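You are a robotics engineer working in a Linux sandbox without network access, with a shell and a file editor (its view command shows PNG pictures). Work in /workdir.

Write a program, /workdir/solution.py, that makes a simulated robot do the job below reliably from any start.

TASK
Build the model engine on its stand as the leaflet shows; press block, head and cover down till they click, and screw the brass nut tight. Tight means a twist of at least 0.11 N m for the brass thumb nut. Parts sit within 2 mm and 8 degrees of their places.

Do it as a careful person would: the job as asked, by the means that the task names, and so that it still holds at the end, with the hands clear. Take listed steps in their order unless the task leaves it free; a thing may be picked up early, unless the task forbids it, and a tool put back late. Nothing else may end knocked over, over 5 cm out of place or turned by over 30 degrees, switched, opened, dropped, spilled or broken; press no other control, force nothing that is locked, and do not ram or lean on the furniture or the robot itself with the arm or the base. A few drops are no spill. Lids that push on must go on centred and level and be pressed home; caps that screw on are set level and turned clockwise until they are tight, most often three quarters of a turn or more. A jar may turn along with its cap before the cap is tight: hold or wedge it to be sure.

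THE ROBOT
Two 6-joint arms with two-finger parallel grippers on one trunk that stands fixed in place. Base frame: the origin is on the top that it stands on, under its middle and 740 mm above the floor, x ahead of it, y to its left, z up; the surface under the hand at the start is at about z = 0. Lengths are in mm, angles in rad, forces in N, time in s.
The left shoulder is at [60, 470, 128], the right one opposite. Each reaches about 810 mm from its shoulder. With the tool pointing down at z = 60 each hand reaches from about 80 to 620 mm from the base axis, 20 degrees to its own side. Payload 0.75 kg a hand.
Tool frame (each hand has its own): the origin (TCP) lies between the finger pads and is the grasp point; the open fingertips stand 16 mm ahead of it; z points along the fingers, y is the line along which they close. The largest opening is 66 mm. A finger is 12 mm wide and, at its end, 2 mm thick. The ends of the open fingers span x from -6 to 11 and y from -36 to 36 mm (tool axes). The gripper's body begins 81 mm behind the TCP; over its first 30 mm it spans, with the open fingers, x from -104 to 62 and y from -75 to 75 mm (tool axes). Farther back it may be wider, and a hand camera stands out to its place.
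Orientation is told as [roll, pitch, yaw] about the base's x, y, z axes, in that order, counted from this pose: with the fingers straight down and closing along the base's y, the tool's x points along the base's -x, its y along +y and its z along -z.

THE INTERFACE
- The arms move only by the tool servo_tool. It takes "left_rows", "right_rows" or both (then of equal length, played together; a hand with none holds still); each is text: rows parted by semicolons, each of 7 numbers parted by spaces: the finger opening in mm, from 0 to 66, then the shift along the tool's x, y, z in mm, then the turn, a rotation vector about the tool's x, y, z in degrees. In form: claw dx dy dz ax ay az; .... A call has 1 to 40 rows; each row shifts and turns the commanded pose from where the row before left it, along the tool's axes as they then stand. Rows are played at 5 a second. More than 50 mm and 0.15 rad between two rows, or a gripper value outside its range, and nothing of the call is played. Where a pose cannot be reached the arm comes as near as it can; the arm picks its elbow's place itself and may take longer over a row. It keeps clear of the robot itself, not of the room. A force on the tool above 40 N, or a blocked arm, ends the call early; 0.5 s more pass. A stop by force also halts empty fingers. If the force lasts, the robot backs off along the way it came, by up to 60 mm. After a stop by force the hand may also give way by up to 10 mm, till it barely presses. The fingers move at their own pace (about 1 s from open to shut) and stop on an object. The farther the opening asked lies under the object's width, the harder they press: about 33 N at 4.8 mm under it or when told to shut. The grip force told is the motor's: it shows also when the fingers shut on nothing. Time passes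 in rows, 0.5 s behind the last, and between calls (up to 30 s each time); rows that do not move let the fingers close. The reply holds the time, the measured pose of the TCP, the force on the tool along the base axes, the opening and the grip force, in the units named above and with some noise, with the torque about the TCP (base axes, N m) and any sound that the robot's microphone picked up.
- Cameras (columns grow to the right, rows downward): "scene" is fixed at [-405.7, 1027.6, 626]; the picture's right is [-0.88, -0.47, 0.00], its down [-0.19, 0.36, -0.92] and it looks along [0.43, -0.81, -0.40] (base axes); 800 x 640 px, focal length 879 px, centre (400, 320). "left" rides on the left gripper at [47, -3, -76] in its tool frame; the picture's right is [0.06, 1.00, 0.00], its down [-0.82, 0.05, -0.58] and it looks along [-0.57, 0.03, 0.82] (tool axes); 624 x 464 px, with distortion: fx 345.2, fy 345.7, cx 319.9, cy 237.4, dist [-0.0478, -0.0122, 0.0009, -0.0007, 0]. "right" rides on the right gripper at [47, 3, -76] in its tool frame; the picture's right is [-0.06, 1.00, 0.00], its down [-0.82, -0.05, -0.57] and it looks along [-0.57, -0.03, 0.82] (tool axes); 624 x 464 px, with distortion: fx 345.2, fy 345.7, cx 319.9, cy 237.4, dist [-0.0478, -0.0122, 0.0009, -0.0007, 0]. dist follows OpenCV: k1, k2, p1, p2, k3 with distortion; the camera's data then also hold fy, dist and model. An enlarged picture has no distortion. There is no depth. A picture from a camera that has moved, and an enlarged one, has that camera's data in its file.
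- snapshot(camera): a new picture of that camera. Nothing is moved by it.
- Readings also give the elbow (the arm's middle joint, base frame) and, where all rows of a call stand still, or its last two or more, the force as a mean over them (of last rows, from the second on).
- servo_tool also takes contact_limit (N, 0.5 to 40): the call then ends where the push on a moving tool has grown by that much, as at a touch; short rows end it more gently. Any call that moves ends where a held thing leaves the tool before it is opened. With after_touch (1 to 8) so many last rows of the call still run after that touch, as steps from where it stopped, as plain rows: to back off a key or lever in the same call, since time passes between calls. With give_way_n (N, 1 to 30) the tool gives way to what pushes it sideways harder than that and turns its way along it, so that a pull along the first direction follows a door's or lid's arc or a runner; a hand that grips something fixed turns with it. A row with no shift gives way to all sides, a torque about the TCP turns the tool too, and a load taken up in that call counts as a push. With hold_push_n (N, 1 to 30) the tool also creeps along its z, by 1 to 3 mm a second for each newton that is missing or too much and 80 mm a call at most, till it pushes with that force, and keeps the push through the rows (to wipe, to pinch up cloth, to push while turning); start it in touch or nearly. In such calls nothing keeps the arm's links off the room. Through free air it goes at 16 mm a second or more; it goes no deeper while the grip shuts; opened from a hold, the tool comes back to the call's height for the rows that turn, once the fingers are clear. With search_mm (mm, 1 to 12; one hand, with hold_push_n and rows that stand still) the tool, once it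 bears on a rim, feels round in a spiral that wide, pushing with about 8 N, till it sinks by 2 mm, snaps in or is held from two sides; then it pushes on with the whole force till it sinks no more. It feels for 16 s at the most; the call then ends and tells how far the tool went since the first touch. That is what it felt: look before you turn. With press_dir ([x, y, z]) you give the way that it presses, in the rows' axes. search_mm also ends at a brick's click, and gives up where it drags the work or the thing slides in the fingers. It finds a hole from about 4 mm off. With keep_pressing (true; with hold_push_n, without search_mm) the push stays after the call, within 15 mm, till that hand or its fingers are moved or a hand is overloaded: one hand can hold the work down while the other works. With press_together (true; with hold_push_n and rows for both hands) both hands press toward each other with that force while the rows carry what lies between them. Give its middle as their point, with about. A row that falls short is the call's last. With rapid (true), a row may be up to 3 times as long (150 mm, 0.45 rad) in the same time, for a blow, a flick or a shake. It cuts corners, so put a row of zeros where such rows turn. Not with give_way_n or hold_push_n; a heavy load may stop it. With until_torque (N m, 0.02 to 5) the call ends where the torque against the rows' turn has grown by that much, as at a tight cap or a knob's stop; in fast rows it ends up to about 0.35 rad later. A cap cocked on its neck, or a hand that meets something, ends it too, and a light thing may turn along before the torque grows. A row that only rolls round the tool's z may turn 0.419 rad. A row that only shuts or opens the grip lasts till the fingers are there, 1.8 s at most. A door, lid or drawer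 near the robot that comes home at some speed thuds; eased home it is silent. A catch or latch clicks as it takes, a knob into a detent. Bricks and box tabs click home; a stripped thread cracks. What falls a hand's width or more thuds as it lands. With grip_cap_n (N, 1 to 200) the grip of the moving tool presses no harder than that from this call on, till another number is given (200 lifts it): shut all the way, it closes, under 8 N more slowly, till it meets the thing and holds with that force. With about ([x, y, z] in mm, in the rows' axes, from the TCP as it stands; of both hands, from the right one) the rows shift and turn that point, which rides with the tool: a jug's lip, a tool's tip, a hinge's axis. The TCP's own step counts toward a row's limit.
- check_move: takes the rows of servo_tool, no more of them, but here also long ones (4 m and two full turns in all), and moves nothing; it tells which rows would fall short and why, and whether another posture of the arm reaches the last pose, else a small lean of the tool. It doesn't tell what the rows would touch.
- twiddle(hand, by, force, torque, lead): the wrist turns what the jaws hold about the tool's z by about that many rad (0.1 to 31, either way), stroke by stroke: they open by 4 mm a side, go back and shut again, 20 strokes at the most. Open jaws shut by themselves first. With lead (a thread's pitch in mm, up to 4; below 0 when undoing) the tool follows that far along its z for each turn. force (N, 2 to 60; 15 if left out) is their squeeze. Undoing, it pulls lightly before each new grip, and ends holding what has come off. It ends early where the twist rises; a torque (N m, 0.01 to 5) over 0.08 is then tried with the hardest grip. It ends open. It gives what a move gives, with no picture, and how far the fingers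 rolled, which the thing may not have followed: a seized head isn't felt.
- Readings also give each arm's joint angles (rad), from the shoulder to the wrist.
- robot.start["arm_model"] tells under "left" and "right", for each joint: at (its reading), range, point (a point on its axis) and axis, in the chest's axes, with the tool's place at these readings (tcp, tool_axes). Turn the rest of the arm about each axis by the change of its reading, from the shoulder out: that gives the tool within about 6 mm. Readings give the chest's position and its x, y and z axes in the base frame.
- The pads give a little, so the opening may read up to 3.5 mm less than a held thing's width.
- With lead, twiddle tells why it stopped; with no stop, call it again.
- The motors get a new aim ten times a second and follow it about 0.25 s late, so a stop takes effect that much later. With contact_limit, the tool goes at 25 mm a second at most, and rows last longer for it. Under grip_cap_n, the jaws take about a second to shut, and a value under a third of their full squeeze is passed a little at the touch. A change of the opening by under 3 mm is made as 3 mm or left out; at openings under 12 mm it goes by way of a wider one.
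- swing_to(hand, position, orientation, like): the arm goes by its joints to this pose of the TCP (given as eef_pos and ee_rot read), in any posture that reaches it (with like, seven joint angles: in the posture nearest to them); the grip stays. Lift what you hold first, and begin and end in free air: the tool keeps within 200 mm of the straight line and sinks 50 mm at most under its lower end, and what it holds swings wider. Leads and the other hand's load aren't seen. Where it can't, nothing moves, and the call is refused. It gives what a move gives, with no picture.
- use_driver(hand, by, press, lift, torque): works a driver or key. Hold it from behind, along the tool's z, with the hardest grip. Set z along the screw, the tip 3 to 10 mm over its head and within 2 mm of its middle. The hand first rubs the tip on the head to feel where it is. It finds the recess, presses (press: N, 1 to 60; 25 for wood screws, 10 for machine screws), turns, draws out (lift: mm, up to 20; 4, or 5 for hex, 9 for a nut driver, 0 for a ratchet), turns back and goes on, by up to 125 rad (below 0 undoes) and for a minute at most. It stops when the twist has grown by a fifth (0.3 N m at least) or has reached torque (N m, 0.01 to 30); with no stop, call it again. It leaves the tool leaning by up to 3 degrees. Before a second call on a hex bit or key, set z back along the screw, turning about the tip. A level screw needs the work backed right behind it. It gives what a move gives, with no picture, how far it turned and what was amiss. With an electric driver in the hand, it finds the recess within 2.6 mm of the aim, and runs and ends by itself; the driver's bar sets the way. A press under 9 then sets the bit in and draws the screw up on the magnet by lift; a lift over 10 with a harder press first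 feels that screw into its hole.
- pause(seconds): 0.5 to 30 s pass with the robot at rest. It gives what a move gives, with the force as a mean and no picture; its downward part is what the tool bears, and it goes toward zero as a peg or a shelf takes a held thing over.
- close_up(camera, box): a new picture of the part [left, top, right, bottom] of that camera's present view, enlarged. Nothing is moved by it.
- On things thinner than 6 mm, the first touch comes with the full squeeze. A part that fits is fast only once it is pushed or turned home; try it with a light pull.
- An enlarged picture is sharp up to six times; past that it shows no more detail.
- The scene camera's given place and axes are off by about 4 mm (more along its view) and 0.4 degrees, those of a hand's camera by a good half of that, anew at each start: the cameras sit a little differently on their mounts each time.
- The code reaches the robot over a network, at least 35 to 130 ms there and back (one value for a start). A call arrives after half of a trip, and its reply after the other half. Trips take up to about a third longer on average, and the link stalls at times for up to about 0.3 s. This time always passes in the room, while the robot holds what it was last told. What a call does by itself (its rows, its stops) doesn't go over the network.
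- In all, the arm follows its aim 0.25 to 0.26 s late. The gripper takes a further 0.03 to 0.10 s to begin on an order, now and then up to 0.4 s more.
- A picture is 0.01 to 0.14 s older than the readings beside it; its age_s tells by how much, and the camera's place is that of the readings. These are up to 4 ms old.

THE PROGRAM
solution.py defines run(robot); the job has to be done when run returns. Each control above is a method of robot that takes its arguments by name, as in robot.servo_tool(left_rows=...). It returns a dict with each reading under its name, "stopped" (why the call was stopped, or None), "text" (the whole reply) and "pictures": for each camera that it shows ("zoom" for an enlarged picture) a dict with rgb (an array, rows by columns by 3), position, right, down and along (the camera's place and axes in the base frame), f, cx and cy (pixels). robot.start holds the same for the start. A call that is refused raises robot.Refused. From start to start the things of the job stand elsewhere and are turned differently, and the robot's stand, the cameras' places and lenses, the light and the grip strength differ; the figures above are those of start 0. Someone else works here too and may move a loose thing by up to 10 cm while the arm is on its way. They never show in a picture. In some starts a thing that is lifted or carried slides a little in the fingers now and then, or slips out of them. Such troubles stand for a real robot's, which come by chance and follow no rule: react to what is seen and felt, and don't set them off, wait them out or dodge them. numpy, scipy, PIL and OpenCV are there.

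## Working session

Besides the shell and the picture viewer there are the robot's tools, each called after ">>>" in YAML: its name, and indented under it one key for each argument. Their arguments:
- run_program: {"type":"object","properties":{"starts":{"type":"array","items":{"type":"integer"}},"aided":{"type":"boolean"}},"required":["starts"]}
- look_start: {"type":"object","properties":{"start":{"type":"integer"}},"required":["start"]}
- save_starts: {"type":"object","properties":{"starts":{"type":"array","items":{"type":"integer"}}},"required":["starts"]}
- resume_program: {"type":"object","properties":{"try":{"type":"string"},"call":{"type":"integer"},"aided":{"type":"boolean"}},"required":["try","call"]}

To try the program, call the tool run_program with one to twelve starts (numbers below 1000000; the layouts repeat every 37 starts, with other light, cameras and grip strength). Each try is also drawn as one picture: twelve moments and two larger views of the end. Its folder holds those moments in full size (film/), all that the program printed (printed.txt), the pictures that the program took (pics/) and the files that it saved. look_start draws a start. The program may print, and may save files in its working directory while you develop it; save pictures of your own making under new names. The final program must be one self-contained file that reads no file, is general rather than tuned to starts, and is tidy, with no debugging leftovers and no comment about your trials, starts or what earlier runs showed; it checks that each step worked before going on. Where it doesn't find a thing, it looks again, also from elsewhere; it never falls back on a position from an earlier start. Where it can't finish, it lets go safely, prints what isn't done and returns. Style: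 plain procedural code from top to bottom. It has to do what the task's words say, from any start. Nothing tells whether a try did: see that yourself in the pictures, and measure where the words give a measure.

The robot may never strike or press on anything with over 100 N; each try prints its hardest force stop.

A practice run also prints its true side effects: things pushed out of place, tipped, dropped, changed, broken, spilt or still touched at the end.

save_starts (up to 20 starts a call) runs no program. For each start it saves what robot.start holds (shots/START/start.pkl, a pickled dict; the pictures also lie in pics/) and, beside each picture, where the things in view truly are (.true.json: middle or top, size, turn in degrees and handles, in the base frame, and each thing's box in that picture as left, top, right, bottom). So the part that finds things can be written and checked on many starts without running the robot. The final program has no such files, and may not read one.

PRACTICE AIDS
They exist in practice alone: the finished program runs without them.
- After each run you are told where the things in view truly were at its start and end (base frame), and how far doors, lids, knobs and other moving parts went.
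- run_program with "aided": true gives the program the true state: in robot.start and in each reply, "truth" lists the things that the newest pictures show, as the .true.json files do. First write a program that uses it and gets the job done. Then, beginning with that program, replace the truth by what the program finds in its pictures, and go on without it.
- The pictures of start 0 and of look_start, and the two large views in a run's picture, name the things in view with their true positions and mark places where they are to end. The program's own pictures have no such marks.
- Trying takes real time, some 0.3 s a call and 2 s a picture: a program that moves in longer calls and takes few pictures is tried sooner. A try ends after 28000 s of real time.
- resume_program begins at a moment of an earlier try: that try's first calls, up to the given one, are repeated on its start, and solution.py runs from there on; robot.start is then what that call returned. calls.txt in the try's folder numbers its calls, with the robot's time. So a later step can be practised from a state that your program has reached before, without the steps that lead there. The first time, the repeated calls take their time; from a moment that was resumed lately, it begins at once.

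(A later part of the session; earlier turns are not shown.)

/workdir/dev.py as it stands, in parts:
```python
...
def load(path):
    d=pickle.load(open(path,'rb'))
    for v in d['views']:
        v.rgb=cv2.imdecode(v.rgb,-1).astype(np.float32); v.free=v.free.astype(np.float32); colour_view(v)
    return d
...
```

```bash
cd /workdir && cat src/80_hand.py src/90_job.py; cat x_log.py x_try.py build.sh lg.sh
```

```text
# ---------------------------------------------------------------------------------------------------------------------
# Handling a part
# ---------------------------------------------------------------------------------------------------------------------

def reach_for(arm, thing, take, opening):
    """Brings the open fingers to the part, with a last look on the way."""
    grip = inv(thing.T) @ take
    travel(arm, posture(arm, take @ shift(0, 0, -40)))
    views = [look_at(arm, thing).close]
    found = refit(thing, [thing.T], grip[:3, 3], spread((1.2, 1.2, 0.5), (0.008, 0.008, 0.02)), views, arm.things)
    if found.share + likeness(thing.kind, found.T[None], views)[0][0] / 2 < 0.48:
        raise Setback(f"the {thing.kind} has moved")
    thing.T, take = found.T, found.T @ grip
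    set_claw(arm, opening)
    for back, pace, within in (16, 0.25, 1.3), (0, 0.15, 0.8):
        slide(arm, take @ shift(0, 0, -back), pace)
        settle(arm, take @ shift(0, 0, -back), [PAD], within)
    dbg('take', offset(tool_pose(arm), take) * MR)


def grasp(arm, thing, hold, width):
    """Shuts the fingers on the part and lifts it. The air cleaner's paper bears only a light grip."""
    set_claw(arm, 0, grip_cap_n=6 if thing.kind == "cleaner" else 200)
    dbg('width', arm.width, arm.reply[arm.hand + '_grip_force'])
    if abs(arm.width + 1 - width) > 4:
        raise Setback(f"the fingers missed the {thing.kind}")
    arm.held, arm.hold, arm.span = thing, hold, arm.width
    slide(arm, shift(0, 0, 45) @ tool_pose(arm), 0.2)


def pick(thing, way):
    meant = inv(way.take) @ thing.T
    reach_for(way.arm, thing, way.take, way.opening)
    miss = offset(meant, inv(tool_pose(way.arm)) @ thing.T)
    grasp(way.arm, thing, nudge(meant, miss * [1, 0, 1, 0, 1, 0]), way.width)


def hook_block(arms, block):
    """Takes up the block where it lies on its side, too wide for the fingers, and tells which arm has it.

    One finger reaches into a bore and tips the block up, till the other can shut on the wall beside that bore.
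    """
    up, things, ways = np.sign(block.T[2, 1]), others(arms[0].things, block), []
    edge = block.T @ shift(0, -27 * up, 0)
    for arm, x, heading, slant in itertools.product(arms, BORES[1:3], (0, np.pi), np.linspace(0.55, 1.05, 6)):
        R = rot(-up * slant * X) @ leaning(heading, 0)
        rim = np.array([x, 7.5 * up, 66])
        take = block.T @ pose(R, rim - R @ (2.5, -33 * up * np.sign(R[1, 1]), 3))
        tipped = edge @ turn(-up * np.r_[np.linspace(0, slant - 0.5, 4), slant][:, None] * X) @ inv(edge) @ block.T
        arc = pose(p=point(tipped[:-1], rim) - point(block.T, rim)) @ take
        cost = strain(arm, arc, 66, things).max() + 3 * slant - part_gaps("block", shift(0, 0, 5) @ tipped, things).min() / 4
        grip = pose(leaning(heading, 0), (x, 18 * up, 57) - leaning(heading, 0) @ PAD)
        ways.append(Record(cost=cost, arm=arm, arc=arc, hold=inv(grip), slant=slant))
    way = min(ways, key=lambda one: one.cost)
    dbg('HOOK', way.cost, way.arm.hand, way.slant)
    if way.cost > 60:
        raise Setback("there is no room to tip the block up")
    reach_for(way.arm, block, way.arc[0], 66)
    start = tool_pose(way.arm)
    follow(way.arm, posture(way.arm, start @ inv(way.arc[0]) @ way.arc[1:]), 0.08, free=False)
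    grasp(way.arm, block, way.hold, 18)
    return way.arm


def watch(arm, thing):
    """Brings the camera to where it sees, from the side, the part that the other hand holds."""
    targets, screens = np.tile(centre(thing), (1500, 1)), body(arm.other)
    q = outlooks(arm, targets, DICE.uniform(260, 460, (1500, 1)), 110, (-1.0, -0.3))
    q = q[hand_gaps(arm, q, 66, screens, 90.0).min(0) > 80][:80]
    if len(q):
        worth, ways = prospects(arm, q, thing, others(arm.things, thing) + screens)
        sidelong = np.minimum(abs(ways @ tool_pose(arm.other)[:3, 1]), 0.7)
        travel(arm, q[np.argmax(worth + 3 * sidelong - ways[:, 2])], beside=True)


def check_hold(arm):
    """Measures how the part sits in the fingers, with both cameras: it may have slid."""
    thing, pad = arm.held, tool_pose(arm) @ shift(*PAD)
    looks = [look_at(arm, thing), look_at(arm.other, thing)]
    views = [look.close for look in looks[:1 + looks[1].located]]
    pivot = point(inv(arm.hold), PAD)
    guesses = pad @ turn(Y * np.array([[0], [-0.22], [0.22], [-0.44], [0.44]])) @ inv(pad) @ thing.T
    found = refit(thing, guesses, pivot, spread((2.5, 0.6, 2.5), (0.02, 0.08, 0.02), pad[:3, :3]), views, arm.things)
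    if found.share < 0.3:
        raise Setback(f"it is not clear how the {thing.kind} sits in the fingers")
    thing.T, arm.hold = found.T, inv(tool_pose(arm)) @ found.T


def placings(arm, goal):
    """The tool poses that put the held part at the goal, and the strain of each."""
    tools = spins(arm.held.kind, goal) @ inv(arm.hold)
    return tools, strain(arm, tools, arm.width + 5, others(arm.things, arm.held))


def aligned(arm, goal, tool):
    """The tool's pose, near the given one, at which the held part is at the goal."""
    if arm.held.kind in BOXES:
        return goal @ inv(arm.hold)
    R = (tool @ arm.hold)[:3, :3]
    return pose(swing(R[:, 2], goal[:3, 2]) @ R, goal[:3, 3]) @ inv(arm.hold)


def lower(arm, goal, entry):
    """Lines the held part up, so high over the goal, and lets it down. Tells whether it got there."""
    tool, feet = aligned(arm, goal, tool_pose(arm)), apply(arm.hold, FITS[arm.held.kind].feet)
    settle(arm, shift(0, 0, entry + 2) @ tool, feet)
    for height in np.linspace(entry - 3, -2, 2 + entry // 10):
        through = follow(arm, [trim(arm, shift(0, 0, height) @ tool, feet)[1]], 0.06, free=False)
        left = offset(tool, tool_pose(arm))[2]
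        dbg('down', height, offset(tool, tool_pose(arm)) * MR, arm.reply[arm.hand + '_ft_force'][2], arm.reply['stopped'] or '', arm.reply.get('heard', ''))
        if not through or left > height + 5.8:
            return False
    return True


def let_go(arm):
    arm.held = None
    set_claw(arm, arm.width + 5.5)
    slide(arm, tool_pose(arm) @ shift(0, 0, -40), 0.2)
    set_claw(arm, 66)


def put(arm, goal, entry):
    """Takes the held part to the goal, which it starts to enter from so high, and lets go."""
    tools, costs = placings(arm, goal)
    dbg('put', costs.min())
    if costs.min() > 60:
        raise Setback(f"the {arm.held.kind} cannot be put there as it is held")
    tool = tools[np.argmin(costs + rows_to(arm, posture(arm, tools)) / 30)]
    travel(arm, posture(arm, shift(0, 0, entry + 30) @ tool))
    watch(arm.other, arm.held)
    check_hold(arm)
    for stray in 0, 0, 0.8, 1.2, 1.5:
        tool = aligned(arm, goal, tool)
        if strain(arm, tool, arm.width + 3, others(arm.things, arm.held)) > 100:
            break
        slide(arm, shift(0, 0, entry + 7) @ tool, 0.2)
        check_hold(arm)
        if lower(arm, shift(*stray * unit(DICE.normal(size=2)), 0) @ goal, entry):
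            return let_go(arm)
    slide(arm, shift(0, 0, entry + 20) @ tool_pose(arm), 0.2)
    raise Setback(f"the {arm.held.kind} does not go in")


def set_aside(arm):
    """Puts the held part down on a free patch of the mat: the way it rests best, or else as the grip allows."""
    for rests in FITS[arm.held.kind].rests, [turn(Y * np.pi / 4)], [pose(arm.held.T[:3, :3])]:
        places = clear_places(arm.held, arm.things, rests, 24)
        costs = [placings(arm, place)[1].min() for place in places]
        if min(costs, default=np.inf) < 30:
            return put(arm, places[np.argmin(costs)], 4)
    raise Setback(f"there is no room to put the {arm.held.kind} down")


def press(arms, thing, forces):
    """Presses on the part's top with the fingertips, harder and harder. Tells whether it clicked."""
    top, width = TOPS[thing.kind]
    headings = np.arange(0, 2 * np.pi, np.pi if thing.kind in BOXES else np.pi / 6)
    R = on_engine(arms[0].things, FLAT)[:3, :3] @ leaning(*np.meshgrid(headings, (-0.2, 0, 0.2))).reshape(-1, 3, 3)
    tools = pose(R, thing.T[:3, 3] + Z * top - R @ TIP)
    costs = np.array([strain(arm, shift(0, 0, 4) @ tools, width, arm.things) for arm in arms])
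    side, k = np.unravel_index(costs.argmin(), costs.shape)
    arm, tool = arms[side], tools[k]
    travel(arm, posture(arm, shift(0, 0, 40) @ tool))
    locate(arm, picture(arm))
    set_claw(arm, width)
    slide(arm, shift(0, 0, 7) @ tool, 0.2)
    settle(arm, shift(0, 0, 5) @ tool, [TIP], 0.9)
    slide(arm, shift(0, 0, -1) @ tool, 0.06, free=False)
    rest = arm.aim
    for force in forces:
        through = push(arm, rest, -Z * force, TIP)
        clicked = "snap" in arm.reply.get("heard", "")
        dbg('press', force, offset(tool, tool_pose(arm)) * MR, arm.reply.get('heard', ''), arm.reply['stopped'] or '', arm.reply[arm.hand + '_ft_force'])
        if clicked or not through:
            break
    push(arm, rest, 0 * Z, TIP)
    let_go(arm)
    return clicked


TOPS = dict(crank=(13.6, 11), block=(66, 38), piston=(23, 0), head=(24, 40), cam=(3, 0), cover=(28.6, 28), boot=(13, 0),
            cleaner=(7, 24), nut=(6.5, 14))


def twist(arm):
    """The torque with which the hand turns what it holds clockwise, the wrist's friction included."""
    return -np.dot(arm.reply[arm.hand + "_torque"], read_pose(arm.reply, arm.hand)[:3, 2])


def screw(arms, nut):
    """Runs the nut down with a light grip, half a turn at a time, and twists it tight. Tells whether it is."""
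    things = others(arms[0].things, nut)
    R = leaning(np.subtract.outer(np.arange(24) * np.pi / 12, np.linspace(0, 2.8, 9)), 0)
    strokes = pose(R, point(on_engine(things, nut.seat), 3 * Z) - R @ PAD)
    costs = np.array([strain(arm, strokes, 36, things).max(1) for arm in arms])
    side, k = np.unravel_index(costs.argmin(), costs.shape)
    arm, stroke = arms[side], strokes[k]
    dbg('SCREW', arm.hand, costs.min())
    travel(arm, posture(arm, shift(0, 0, 45) @ stroke[0]))
    locate(arm, picture(arm))
    set_claw(arm, 36)
    for height, within in (20, 1.3), (0, 0.6):
        slide(arm, shift(0, 0, height) @ stroke[0], 0.2)
        settle(arm, shift(0, 0, height) @ stroke[0], [PAD], within)
    for _ in range(20):
        set_claw(arm, 0, grip_cap_n=8)
        dbg('shut', arm.width, '%.3f' % twist(arm), offset(stroke[0], tool_pose(arm)) * MR)
        through = follow(arm, posture(arm, stroke[1:]), 0.7, free=False, until_torque=0.06)
        dbg('stroke', '%.3f' % twist(arm), offset(stroke[-1], tool_pose(arm)) * MR, 'lag %.3f' % (arm.aim[5] - arm.q[5]), arm.reply[arm.hand + '_ft_force'], arm.reply['stopped'], arm.reply.get('heard'))
        set_claw(arm, 36)
        follow(arm, [q for q in posture(arm, stroke[::-1]) if q[5] < arm.q[5]] or posture(arm, stroke[:1]))
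        settle(arm, stroke[0], [PAD], 0.8)
        if not through:
            break
    set_claw(arm, 0, grip_cap_n=200)
    for _ in range(60):
        play(arm, [arm.aim, arm.aim + [0, 0, 0, 0, 0, 0.005]])
        dbg('tighten %.3f q %.4f lag %.4f' % (twist(arm), arm.q[5], arm.aim[5] - arm.q[5]), arm.reply.get('heard'))
        if twist(arm) > 0.22:
            break
    let_go(arm)
    return True


# ---------------------------------------------------------------------------------------------------------------------
# The job
# ---------------------------------------------------------------------------------------------------------------------

def inspect(arm, thing):
    """Looks how the part sits, and tells how far over its seat it is: None if it is not in line with it at all."""
    views = look_round(arm, thing)
    goal, middle = on_engine(arm.things, thing.seat), SHAPES[thing.kind].middle
    guesses = [shift(0, 0, height) @ goal for height in range(0, FITS[thing.kind].entry + 1, 5)]
    found = refit(thing, guesses, middle, spread((0.8, 0.8, 2), 1 / SHAPES[thing.kind].radius), views, arm.things)
    thing.T = found.T
    miss = centre(thing) - point(goal, middle)
    dbg('inspect', miss, 'tilt %.3f' % angle(found.T[:3, 2], goal[:3, 2]))
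    if found.share > 0.35 and norm(miss[:2]) < 1.8 and angle(found.T[:3, 2], goal[:3, 2]) < 0.14:
        return miss[2]
    return None


def drive_home(arms, thing):
    """Checks a part that has been put on the engine, and presses or screws it home as need be."""
    looker = min(arms, key=lambda arm: norm(tool_pose(arm)[:3, 3] - centre(thing)))
    height = inspect(looker, thing)
    if height is None:
        home = False
    elif thing.kind in BOXES:
        home = height < 5.5 and (press(arms, thing, (10, 17, 23, 28, 33, 38)) or height < 0.6)
    elif thing.kind == "nut":
        home = height < 8 and screw(arms, thing)
    else:
        if height > 1.4:
            press(arms, thing, (5,))
            height = inspect(looker, thing)
        home = height is not None and height <= 1.4
    if not home:
        thing.seat = None
        raise Setback(f"the {thing.kind} is not home")
    thing.T, thing.landmark = on_engine(looker.things, thing.seat), True


def bring(arms, kind, seat):
    """Puts the handiest part of this kind on the seat, or does what brings that one move nearer."""
    things = arms[0].things
    goal = on_engine(things, seat)
    if not loose(things, kind):
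        search(arms)
    choice = [one for one in loose(things, kind) if centre(one)[2] > 65] or loose(things, kind)
    if not choice:
        raise Setback(f"no loose {kind} is to be seen")
    thing = choice[0] if len(choice) == 1 else min(choice, key=lambda one: plan(arms, one, goal).cost)
    examine(arms, thing)
    thing.T = level(kind, thing.T)
    if any(one.astray for one in things):
        return
    if kind == "block" and abs(thing.T[2, 1]) > 0.8:
        return set_aside(hook_block(arms, thing))
    way = plan(arms, thing, goal)
    if way.cost > 12:
        way = plan(arms, thing, goal, clear_places(thing, things, FITS[kind].rests, 12))
    dbg('PLAN', kind, '%.1f' % way.cost, way.arm.hand, way.width, way.take[:3, 2], way.rest is None or way.rest[:3, 2:].T.ravel())
    if way.cost > 80:
        raise Setback(f"the fingers cannot get at the {kind}")
    pick(thing, way)
    if way.rest is not None:
        return put(way.arm, way.rest, 4)
    put(way.arm, shift(0, 0, FITS[kind].drop) @ goal, FITS[kind].entry - FITS[kind].drop)
    thing.seat = seat


def clear_hands(arms):
    for arm in arms:
        if arm.held:
            set_aside(arm)
        elif arm.claw < 66:
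            let_go(arm)


def fit_part(arms, kind, seat):
    """Works at one step of the leaflet till it is done, and tells whether it is."""
    things = arms[0].things
    for _ in range(14):
        try:
            clear_hands(arms)
            for stray in [thing for thing in things if thing.astray]:
                things[:] = others(things, stray)
                search(arms, centre(stray))
            placed = [thing for thing in loose(things, kind) if thing.seat is not None]
            if placed:
                drive_home(arms, placed[0])
                return True
            bring(arms, kind, seat)
        except (Setback, arms[0].robot.Refused) as setback:
            dbg('SETBACK', setback)
    return False


def run(robot):
    arms = get_bearings(robot)
    for done, (kind, seat) in enumerate(STEPS):
        if not fit_part(arms, kind, seat):
            print("Not done:", ", ".join(kind for kind, _ in STEPS[done:]))
            break
import pickle, time
np.set_printoptions(precision=2,suppress=True,linewidth=200,legacy='1.25')
MR=np.repeat([1,1000],3); LOG=Record(n=0,t=0,file=None,robot=None)
def dbg(*a):
    if LOG.file is None: LOG.file=open('dbg.txt','w')
    print('[%d %.0f]'%(LOG.n,LOG.t),*a,file=LOG.file,flush=True)
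class Logged:
    def __init__(s,robot): s.r=robot; s.start=robot.start; s.Refused=robot.Refused; s.f=open('log.pkl','wb'); s.truth=[]; s.note('start',{},robot.start); LOG.robot=s
    def note(s,name,k,r):
        r=dict(r); LOG.t=r.get('t',LOG.t); s.truth=r.get('truth',s.truth)
        if r.get('pictures'): r['pictures']={c:{**p,'rgb':cv2.imencode('.png',p['rgb'],[cv2.IMWRITE_PNG_COMPRESSION,1])[1]} for c,p in r['pictures'].items()}
        pickle.dump((name,k,r),s.f); s.f.flush()
    def __getattr__(s,name):
        def f(**k):
            r=getattr(s.r,name)(**k); LOG.n+=1; s.note(name,k,r); return r
        return f
def show(tag,views,thing):
    for k,v in enumerate(views):
        im=np.clip(v.rgb,0,255).astype(np.uint8)[:,:,::-1].copy()
        m=marks_in(v,[thing])
        for a in project(v,m[:,:3]): cv2.circle(im,tuple((a*16).astype(int).tolist()),20,(255,0,255),-1,cv2.LINE_AA,4)
        cv2.putText(im,'%d %s %s'%(LOG.n,tag,thing.kind),(3,24),0,.9,(0,255,255),2)
        cv2.imwrite('s%04d_%d_%s_%s.jpg'%(LOG.n,k,tag,thing.kind),im)
import zlib
def pack_view(v): return Record(**{**vars(v),'rgb':cv2.imencode('.jpg',np.clip(v.rgb,0,255).astype(np.uint8),[cv2.IMWRITE_JPEG_QUALITY,97,cv2.IMWRITE_JPEG_SAMPLING_FACTOR,cv2.IMWRITE_JPEG_SAMPLING_FACTOR_444])[1]})
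def dump_case(tag,**k):
    k['views']=[pack_view(v) for v in k['views']]; k['truth']=LOG.robot.truth
    open('c%04d_%s.pkl'%(LOG.n,tag),'wb').write(zlib.compress(pickle.dumps(k),1))
import os
_run,_fit_part,_get_bearings=run,fit_part,get_bearings
def save_state(arms):
    pickle.dump(([Record(**{k:v for k,v in vars(a).items() if k not in('robot','other','things')}) for a in arms],arms[0].things),open('state%d.pkl'%LOG.n,'wb'))
def fit_part(arms,kind,seat):
    if any(t.kind==kind and np.allclose(t.seat,seat) for t in engine(arms[0].things)): return True
    for a in arms: a.eye.rgb=a.eye.rgb.astype(np.uint8)
    dbg('=== STEP',kind); save_state(arms)
    if kind==UNTIL: return False
    r=_fit_part(arms,kind,seat)
    if kind=='nut' or not r: save_state(arms)
    return r
_find,_refit,_take_stock,_track_engine=find,refit,take_stock,track_engine
def find(kind,views,things,seeds):
    if len(views)<4: dump_case('find_'+kind,kind=kind,views=views,things=things,seeds=seeds)
    return _find(kind,views,things,seeds)
def refit(thing,guesses,pivot,doubt,views,things):
    import inspect as I
    dump_case(I.stack()[1].function+'_'+thing.kind,thing=thing,guesses=guesses,pivot=pivot,doubt=doubt,views=views,things=things)
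    return _refit(thing,guesses,pivot,doubt,views,things)
def take_stock(things,views,low,high):
    dump_case('stock',things=things,views=views,low=low,high=high); return _take_stock(things,views,low,high)
def track_engine(things,views):
    dump_case('engine',things=things,views=views); return _track_engine(things,views)
def get_bearings(robot):
    if not robot.start['t']: return _get_bearings(robot)
    A,things=pickle.load(open(RESUME,'rb')); LOG.n=int(RESUME.split('state')[1][:-4])
    for a,o in zip(A,A[::-1]): a.robot,a.other,a.things=robot,o,things
    return A
def run(robot):
    robot.start.setdefault('t',1)
    try: _run(Logged(robot))
    except Exception:
        import traceback; dbg('CRASH',traceback.format_exc()); print('CRASH')
    dbg('END cpu %.0f'%time.process_time())
UNTIL=RESUME=None
#!/bin/bash
# build.sh [extra files]: solution.py = src + extras
cd /workdir; cat src/*.py "$@" > solution.py; python -c "import ast;ast.parse(open('solution.py').read())"
#!/bin/bash
# lg.sh run from to : dbg lines by call number, good locates hidden, settle misses joined
python - "$@" <<'P'
import sys,re,glob
f=sorted(glob.glob(f'/workdir/runs/*{sys.argv[1]}/dbg.txt'))[-1]; a=int(sys.argv[2]) if len(sys.argv)>2 else 0; b=int(sys.argv[3]) if len(sys.argv)>3 else 1e9
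out=''
for l in open(f):
    m=re.match(r'\[(\d+) ',l)
    if m and not a<=int(m[1])<=b: continue
    if re.search(r'locate \w+ True',l) and len(sys.argv)<5: continue
    if '  miss' in l: out=out.rstrip('\n')+' ~'+l.split()[-1]+'\n'; continue
    out+=re.sub(r' +',' ',l)[:230].rstrip()+'\n'
print(out)
P
```

```bash
cd /workdir && cat sub.py && cat dev.py && cat mock.py && cat mk.sh
```

```text
def sub(f,a,b,n=1):
    f=f if '/' in f else '/workdir/src/'+f
    s=open(f).read(); assert s.count(a)>=1,(f,a); open(f,'w').write(s.replace(a,b) if n==0 else s.replace(a,b,n))
import pickle,sys,json,time,re,glob,os
for f in sorted(glob.glob('/workdir/src/*.py')): exec(compile(open(f).read(),f,'exec'))
np.set_printoptions(precision=2,suppress=True,linewidth=200)
def draw(view,shown,others=(),k=1,label=None):
    im=np.clip(view.rgb,0,255).astype(np.uint8)[:,:,::-1].copy()
    if k!=1: im=cv2.resize(im,None,fx=k,fy=k,interpolation=cv2.INTER_CUBIC)
    if len(shown):
      m=marks_in(view,shown,others)
      for a,b,l in zip(project(view,m[:,:3]),project(view,m[:,:3]+m[:,3:6]),m[:,6]):
        d=unit(b-a)*1.5;a=(a+.5)*k-.5
        cv2.line(im,tuple(((a-d)*16).astype(int).tolist()),tuple(((a+d)*16).astype(int).tolist()),[(255,0,255),(255,255,0),(0,0,255)][int(l)],1,cv2.LINE_AA,4)
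    if label: cv2.putText(im,label,(3,14),0,.5,(0,0,0),3);cv2.putText(im,label,(3,14),0,.5,(255,255,255),1)
    return im
def sheet(ims,cols=3,out='/workdir/v/a.png',w=None):
    if w: ims=[cv2.resize(i,(w,int(i.shape[0]*w/i.shape[1])),interpolation=cv2.INTER_AREA) for i in ims]
    H=max(i.shape[0] for i in ims);W=max(i.shape[1] for i in ims)
    ims=[np.pad(i,((0,H-i.shape[0]),(0,W-i.shape[1]),(0,0))) for i in ims]
    while len(ims)%cols: ims.append(ims[0]*0)
    cv2.imwrite(out,np.vstack([np.hstack(ims[k:k+cols]) for k in range(0,len(ims),cols)]))
def load(path):
    d=pickle.load(open(path,'rb'))
    for v in d['views']:
        v.rgb=cv2.imdecode(v.rgb,-1).astype(np.float32); v.free=v.free.astype(np.float32); colour_view(v)
    return d
MR=np.repeat([1,1000],3); QUIET=[False]; DBG=[]
def dbg(*a):
    DBG.append(a)
    if not QUIET[0]: print(*a)
def read_log(path):
    f=open(path+'/log.pkl','rb')
    while True:
        try: name,k,r=pickle.load(f)
        except EOFError: return
        for p in (r.get('pictures') or {}).values(): p['rgb']=cv2.imdecode(p['rgb'],-1)
        yield name,k,r
def fixed_things(): return [Record(kind='room',T=np.eye(4),landmark=False),Record(kind='robot',T=ROUGH_BASE,landmark=False),Record(kind='leaflet',T=shift(0,175,TABLE),landmark=False),
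      Record(kind='mat',T=np.eye(4),landmark=True),Record(kind='plinth',T=SUMP,landmark=True,seat=FLAT),Record(kind='sump',T=SUMP,landmark=True,seat=FLAT)]
def replay(path):
    log=read_log(path); rb=Record(start=next(log)[2]); rb.snapshot=lambda camera:rb.pic
    things=fixed_things(); A={h:make_arm(rb,h,things) for h in('left','right')}; views=[]; truth={}
    for name,k,r in log:
        for t in r.get('truth',[]):
            if not any(n==t['name'] and norm(np.subtract(c,t['centre']))<4 for n,c in truth): truth[(t['name'],tuple(t['centre']))]=t
        if name=='servo_tool':
            for a in A.values(): take_readings(a,r)
        if name=='snapshot':
            rb.pic=r; a=A[k['camera']]
            if not hasattr(a,'eye'): mount_camera(a); continue
            v=picture(a)
            if locate(a,v): views.append(v)
    return list(A.values()),things,views,list(truth.values())
def cached(i):
    V,T,B=pickle.load(open(f'/workdir/cache/{i}.pkl','rb'))
    for v in V: v.screens=[]; v.rgb=v.rgb.astype(np.float32); v.free=v.free.astype(np.float32); colour_view(v)
    things=fixed_things(); things[1].T=B
    return V,T,things
def layouts(): return sorted(int(os.path.basename(f)[:-4]) for f in glob.glob('/workdir/cache/[0-9]*.pkl'))
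def crop(v,c,rad,shown=(),size=120,label=None):
    k=size/2/(rad*v.focal[0]/norm(c-v.T[:3,3]));p=project(v,c);M=np.array([[k,0,size/2-k*p[0]],[0,k,size/2-k*p[1]]])
    w=lambda a:cv2.warpAffine(a,M,(size,size),flags=cv2.INTER_LINEAR)
    return draw(Record(screens=[],T=v.T,rgb=w(v.rgb),free=w(v.free),mat=w(v.mat),lens=v.lens,focal=v.focal*k,centre=v.centre*k+M[:,2]),shown,label=label)
def seeing(V,c,things=()): return sorted([v for v in V if sample(v.free,project(v,c[None]+np.r_[np.eye(3),-np.eye(3)]*10)).min()>.9 and not hidden(c[None],v.T[:3,3],things)[0]],key=lambda v:norm(v.T[:3,3]-c))
PAL=np.array([(255,0,255),(0,130,0),(130,170,200),(40,60,110),(255,0,0),(0,0,255),(0,120,255),(0,255,255),(0,150,150),(255,255,255),(0,0,0)],np.uint8)
def joint_log(path,hand):
    log=read_log(path); rb=Record(start=next(log)[2]); a=make_arm(rb,hand,[]); C=forward(a,a.q); out=[]
    for n,(name,k,r) in enumerate(log,1):
        if hand+'_eef_pos' not in r: continue
        take_readings(a,r)
        if hand+'_rows' in k:
            for row in k[hand+'_rows'].split(';'):
                x=np.array(row.split(),float); C=C@pose(rot(np.radians(x[4:])),x[1:4])
            if r['stopped']: C=forward(a,a.q)
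            out.append(Record(n=n,t=r['t'],q=a.q,aim=backward(a,C),rows=k[hand+'_rows'].count(';')+1,F=np.array(r[hand+'_ft_force']),M=np.array(r[hand+'_torque']),r=r))
    return a,out
def top_map(things,label='',k=.5):
    im=np.full((int(620*k),int(1000*k),3),200,np.uint8); px=lambda P:((np.asarray(P)[...,:2]*[1,-1]+[500,280])*k).astype(int)
    cv2.rectangle(im,tuple(px(-MAT).tolist()),tuple(px(MAT).tolist()),(90,130,90),-1)
    P=np.vstack([np.c_[apply(t.T,SHAPES[t.kind].skin[:,:3]),SHAPES[t.kind].skin[:,7]] for t in things if t.kind!='room'])
    for p in P[np.argsort(P[:,2])]: cv2.circle(im,tuple(px(p).tolist()),2 if p[3]in(0,2,4,5) else 1,[(150,150,150),*PAL[1:].tolist(),(230,230,230)][int(p[3])],-1)
    for t in things:
        if t.kind=='block': cv2.arrowedLine(im,tuple(px(point(t.T,(0,0,33))).tolist()),tuple(px(point(t.T,(0,0,110))).tolist()),(0,0,255),2)
    cv2.putText(im,label,(3,20),0,.7,(0,0,0),2); return im
def things_of(i): return pickle.load(open(f'/workdir/cache/things{i}.pkl','rb'))
import zlib
def case(pattern):
    k=pickle.loads(zlib.decompress(open(pattern if os.path.exists(pattern) else sorted(glob.glob('/workdir/runs/*'+pattern+'*'))[-1],'rb').read()))
    for v in k['views']: v.rgb=cv2.imdecode(v.rgb,-1).astype(np.float32)
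    return Record(**k)
def show(*a): pass
# kinematic smoke test: ideal vision, no contacts
exec(open('dev.py').read())
def show(*a): pass
A0=open('runs/017_start0/state32.pkl','rb').read() if os.path.exists('runs/017_start0/state32.pkl') else open(sorted(glob.glob('runs/017_start0/state*.pkl'))[0],'rb').read()
class Mock:
    class Refused(Exception): pass
    def __init__(s,A): s.A=A; s.C={a.hand:shift(*a.shoulder)@forward(a,a.q) for a in A}; s.w={a.hand:66. for a in A}; s.min=0; s.t=0
    def servo_tool(s,**k):
        r=dict(stopped=None,heard='snap')
        for h in s.C:
            for row in k.get(h+'_rows','').split(';') if h+'_rows' in k else []:
                x=np.array(row.split(),float); assert norm(x[1:4])<50 and norm(np.radians(x[4:]))<.15,row
                s.C[h]=s.C[h]@pose(rot(np.radians(x[4:])),x[1:4]); s.w[h]=max(x[0],s.min if x[0]==0 else 0); s.t+=.2
            T=s.C[h]; r.update({h+'_eef_pos':T[:3,3],h+'_ee_rot':Rotation.from_matrix(T[:3,:3]@DOWN).as_euler('xyz'),h+'_width':s.w[h],h+'_ft_force':[0,0,0],h+'_torque':[0,0,0],h+'_grip_force':0})
        s.t+=.6; return r
FRICTION=FRICTION*0
_grasp=grasp
def grasp(arm,thing,hold,width): arm.robot.min=width-1; _grasp(arm,thing,hold,width)
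def picture(arm,*a): return Record(T=tool_pose(arm)@arm.eye.T)
def locate(*a): return True
def without(v,t): return v
def note_strays(*a): pass
def track_engine(*a): pass
def sightings(*a): return []
def search(*a): raise Setback('search')
def likeness(*a): return [[.5]]
def screw(*a): return True
def find(kind,views,things,seeds): return Record(T=seeds[0],match=.6,share=.7,support=99)
def refit(thing,guesses,*a): return Record(T=guesses[0],share=.7,support=99)
QUIET[0]=True
if __name__=='__main__':
  for i in map(int,sys.argv[1:]):
    A,_=pickle.loads(A0); old=things_of(i); DBG.clear(); t0=time.process_time()
    things=old
    for a,o in zip(A,A[::-1]):
        a.things,a.other=things,o; a.error*=0; a.bias*=0; a.error[:3]=things[1].T[:3,3]-ROUGH_BASE[:3,3]; a.aim=a.q=np.array([-0.35*np.sign(a.shoulder[1]),-.3,1.75,0,1.55,0])
    R=Mock(A)
    for a in A: a.robot=R
    bad=next((k for k,s in STEPS if not fit_part(A,k,s)),None)
    print(i,'failed',bad,'%.0fs cpu %.0f'%(R.t,time.process_time()-t0),[('%.0f'%d[1],d[2],'%.2f'%d[3]) for d in DBG if d[0]=='HOOK'][:2],{str(d[1]) for d in DBG if d[0]=='SETBACK'},'worst put %.0f'%max(d[1] for d in DBG if d[0]=='put'),flush=True)
cd /workdir; export OMP_NUM_THREADS=1 OPENBLAS_NUM_THREADS=1; python mock.py $1 > v/a.txt 2>&1 & python mock.py $2 > v/b.txt 2>&1; wait; tail -n 12 v/a.txt v/b.txt | cut -c1-250
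```

```bash
cd /workdir && grep -n "STEP" runs/020_start10/dbg.txt | tr '\n' ' '; echo; grep -n "STEP" runs/020_start4/dbg.txt | tr '\n' ' '; echo; grep -h SETBACK runs/020_start*/dbg.txt | cut -c1-150 | head -20; python - <<'P'
import json,glob
for i in range(37):
    T={}
    for f in glob.glob(f'shots/{i}/pics/*.true.json'):
        d=json.load(open(f))
        for t in (d if isinstance(d,list) else d.get('things',[])): T[t['name']]=t
    if i==0: print(list(T))
    s=[t for n,t in T.items() if 'stand' in n or 'sump' in n]
    print(i,[t.get('centre') or t.get('middle') for t in s],end='; ')
P
```

```text
32:[33 53] === STEP crank 73:[86 155] === STEP block 123:[158 249] === STEP piston 159:[205 314] === STEP piston 195:[254 380] === STEP piston 226:[298 440] === STEP piston 257:[342 499] === STEP head 300:[406 581] === STEP cam 335:[455 650] === STEP cam 371:[504 714] === STEP cover 491:[666 942] === STEP boot 528:[715 1018] === STEP boot 565:[765 1093] === STEP boot 597:[810 1155] === STEP boot 630:[856 1218] === STEP cleaner 686:[927 1312] === STEP nut 
32:[33 54] === STEP crank 63:[77 140] === STEP block 135:[184 288] === STEP piston 165:[227 348] === STEP piston 231:[318 484] === STEP piston 285:[397 596] === STEP piston 359:[508 752] === STEP head 397:[566 825] === STEP cam 430:[614 895] === STEP cam 565:[819 1254] === STEP cover 601:[875 1335] === STEP boot 643:[931 1417] === STEP boot 678:[978 1487] === STEP boot 715:[1027 1555] === STEP boot 
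[588 813] SETBACK the cover does not go in
[992 1426] SETBACK the left arm was stopped: stopped in row 26 (left hand): the force on the tool passed its limit at 40 N (the readings are from afte
[1001 1440] SETBACK the nut is not home
[1002 1442] SETBACK the left arm was stopped: stopped in row 4 (left hand): the force on the tool passed its limit at 40 N (the readings are from afte
[1003 1444] SETBACK the left arm was stopped: stopped in row 4 (left hand): the force on the tool passed its limit at 40 N (the readings are from afte
[1004 1445] SETBACK the left arm was stopped: stopped in row 4 (left hand): the force on the tool passed its limit at 40 N (the readings are from afte
[1005 1446] SETBACK the left arm was stopped: stopped in row 4 (left hand): the force on the tool passed its limit at 40 N (the readings are from afte
[1041 1493] SETBACK the nut is not where it was
[1059 1521] SETBACK the nut is not where it was
[1077 1547] SETBACK the nut is not where it was
[1095 1572] SETBACK the nut is not where it was
[1113 1600] SETBACK the nut is not where it was
[1131 1624] SETBACK the nut is not where it was
[1149 1649] SETBACK the nut is not where it was
[128 213] SETBACK the block has moved
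[659 959] SETBACK the cam is not home
[665 966] SETBACK the cam is not where it was
[685 1007] SETBACK the fingers cannot get at the cam
[695 1046] SETBACK the cam has moved
[702 1062] SETBACK the cam is not where it was
['crankshaft', 'piston', 'camshaft', 'spark plug boot', 'air cleaner', 'cylinder block', 'cylinder head', 'cam cover', 'brass thumb nut', 'engine leaflet']
0 []; 1 []; 2 []; 3 []; 4 [[163.0, 5.0, 76.0]]; 5 []; 6 []; 7 []; 8 []; 9 []; 10 []; 11 []; 12 []; 13 []; 14 []; 15 []; 16 [[263.0, -45.0, 76.0]]; 17 []; 18 []; 19 []; 20 []; 21 []; 22 []; 23 []; 24 []; 25 []; 26 []; 27 []; 28 []; 29 []; 30 []; 31 []; 32 []; 33 []; 34 []; 35 []; 36 []; 
```

```bash
cd /workdir && ./lg.sh 020_start4 566 700; python - <<'P'
import json,glob
import numpy as np
for i in range(37):
    T=[]
    for f in glob.glob(f'shots/{i}/pics/*.true.json'):
        d=json.load(open(f))
        T+= (d if isinstance(d,list) else d.get('things',[]))
    s=[t for t in T if 'leaflet' in t['name']]
    print(i,s[0].get('centre') if s else None,end='; ')
P
```

```text
[566 825] === STEP cam
[573 839] examine cam [ 0.66 0.45 266.26 0.01] [204.83 -12.75 13.89] [ 0.08 -1.38 -1.12]
[573 839] PLAN cam 3.8 right 10 [ 0.01 -0. -1. ] True
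[576 847] refit cam 1 0.44 114 [-0.1 0.75 1.39 0.4 6.68 -2.53] ~1.09 ~1.14 ~1.99 ~3.02 ~2.58 ~0.78
[583 856] take [-0.62 0.06 0.84 2.18 8.4 -2.14]
[585 858] width 9.6 32.9
[586 860] put 2.324443536931997
[592 867] refit cam 2 0.32 162 [ 0.77 -1. -1.89 1.6 -17.58 -22.73]
[597 870] refit cam 2 0.42 204 [ 0.36 -1.17 0.66 -1.69 8.85 25.06] ~2.75 ~1.42 ~0.27
[600 875] down 9.0 [-0.12 0.32 9.24 4.36 4.88 0.12] 3.0
[601 876] down 3.5 [-0.09 0.14 3.04 4.48 2.89 0.07] 4.5
[602 878] down -2.0 [-0.18 0.16 0.43 1.25 6.69 0.02] 5.3
[614 895] engine 0.63 738 [-0.37 -0.09 0.54]
[614 895] refit cam 2 0.49 277 [ -0.16 -0.15 -1.29 -2.9 -16.91 10.02]
[614 895] inspect [-0.34 0.08 -0.84] tilt 0.012
[614 895] === STEP cam
[620 904] examine cam [ 0.72 0.56 335.91 0. ] [204.63 -61.86 14.53] [-0.18 1.31 -0.43]
[620 904] PLAN cam 3.8 right 10 [ 0. -0. -1.] True
[623 914] refit cam 1 0.46 120 [ 0.14 0.23 1.61 0.07 -11.64 -1.41] ~2.20 ~1.68 ~0.22 ~1.01 ~0.71
[629 921] take [ 0.2 -0.67 0.01 -1.93 0.04 2.59]
[631 923] width 9.6 32.5
[632 926] put 1.722347395140881
[638 934] refit cam 2 0.40 198 [ 0.8 -0.18 -2. 0.22 -11.43 -10.24]
[643 937] refit cam 2 0.41 203 [ 0.12 -0.14 -0.59 -0.37 5.76 -3.73] ~0.52 ~0.48
[645 940] down 9.0 [ 0.13 0.14 9.21 -0.07 -2.23 -1.68] 4.5
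[646 942] down 3.5 [-0.45 0.05 6.4 0.42 3.84 -2.68] 5.5
[647 943] down -2.0 [-0.44 0.58 3.01 3.95 10.13 -0.68] 7.6
[659 959] engine 0.54 836 [-0.39 -0.08 0.1 ]
[659 959] refit cam 2 0.39 231 [-0.28 1.18 5.82 -5.75 -7.01 4.92]
[659 959] inspect [-0.82 1.8 8.85] tilt 0.006
[659 959] SETBACK the cam is not home
[665 966] examine cam [ 0.21 0.32 189.63 0.18] [ -1.77 -86.43 161.6 ] [-0.56 -2.11 -4.28]
[665 966] SETBACK the cam is not where it was
[679 993] stock cam [ -4.84 -71.09 139.98] [0.1 0.32 0.3 ]
[679 993] stock cam [ -1.87 -83.46 170.39] [0.1 0.29 0.34]
[679 993] stock cam [ -1.86 -82.83 169.56] [0.11 0.31 0.34]
[685 1007] examine cam [ 0.23 0.74 22.87 -0.02] [ -4.72 -68.5 138.52] [ -2.86 14.33 -31.04]
[685 1007] PLAN cam 41664.8 right 10 [-0.39 -0.85 -0.35] [ 0.94 0.34 0. -46.76 61.97 11.06]
[685 1007] SETBACK the fingers cannot get at the cam
[691 1032] examine cam [ 0.4 0.38 198.81 0.08] [ -1.61 -80.69 151.94] [ 3.1 -12.2 13.42]
[691 1032] PLAN cam 7.1 left 10 [ 0.08 -0.01 -1. ] True
[695 1046] refit cam 1 0.27 65 [ 1.13 -0.76 0.09 -0.08 1.11 -15.79]
[695 1046] SETBACK the cam has moved

0 [492.0, 13.0, 133.0]; 1 None; 2 None; 3 None; 4 [492.0, -12.0, 133.0]; 5 [543.0, -11.0, 133.0]; 6 None; 7 None; 8 None; 9 [496.0, -15.0, 133.0]; 10 None; 11 None; 12 None; 13 None; 14 None; 15 [491.0, 17.0, 133.0]; 16 None; 17 None; 18 None; 19 None; 20 None; 21 None; 22 None; 23 None; 24 None; 25 None; 26 None; 27 None; 28 None; 29 None; 30 [490.0, 25.0, 133.0]; 31 None; 32 [495.0, 40.0, 133.0]; 33 None; 34 None; 35 None; 36 None; 
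```

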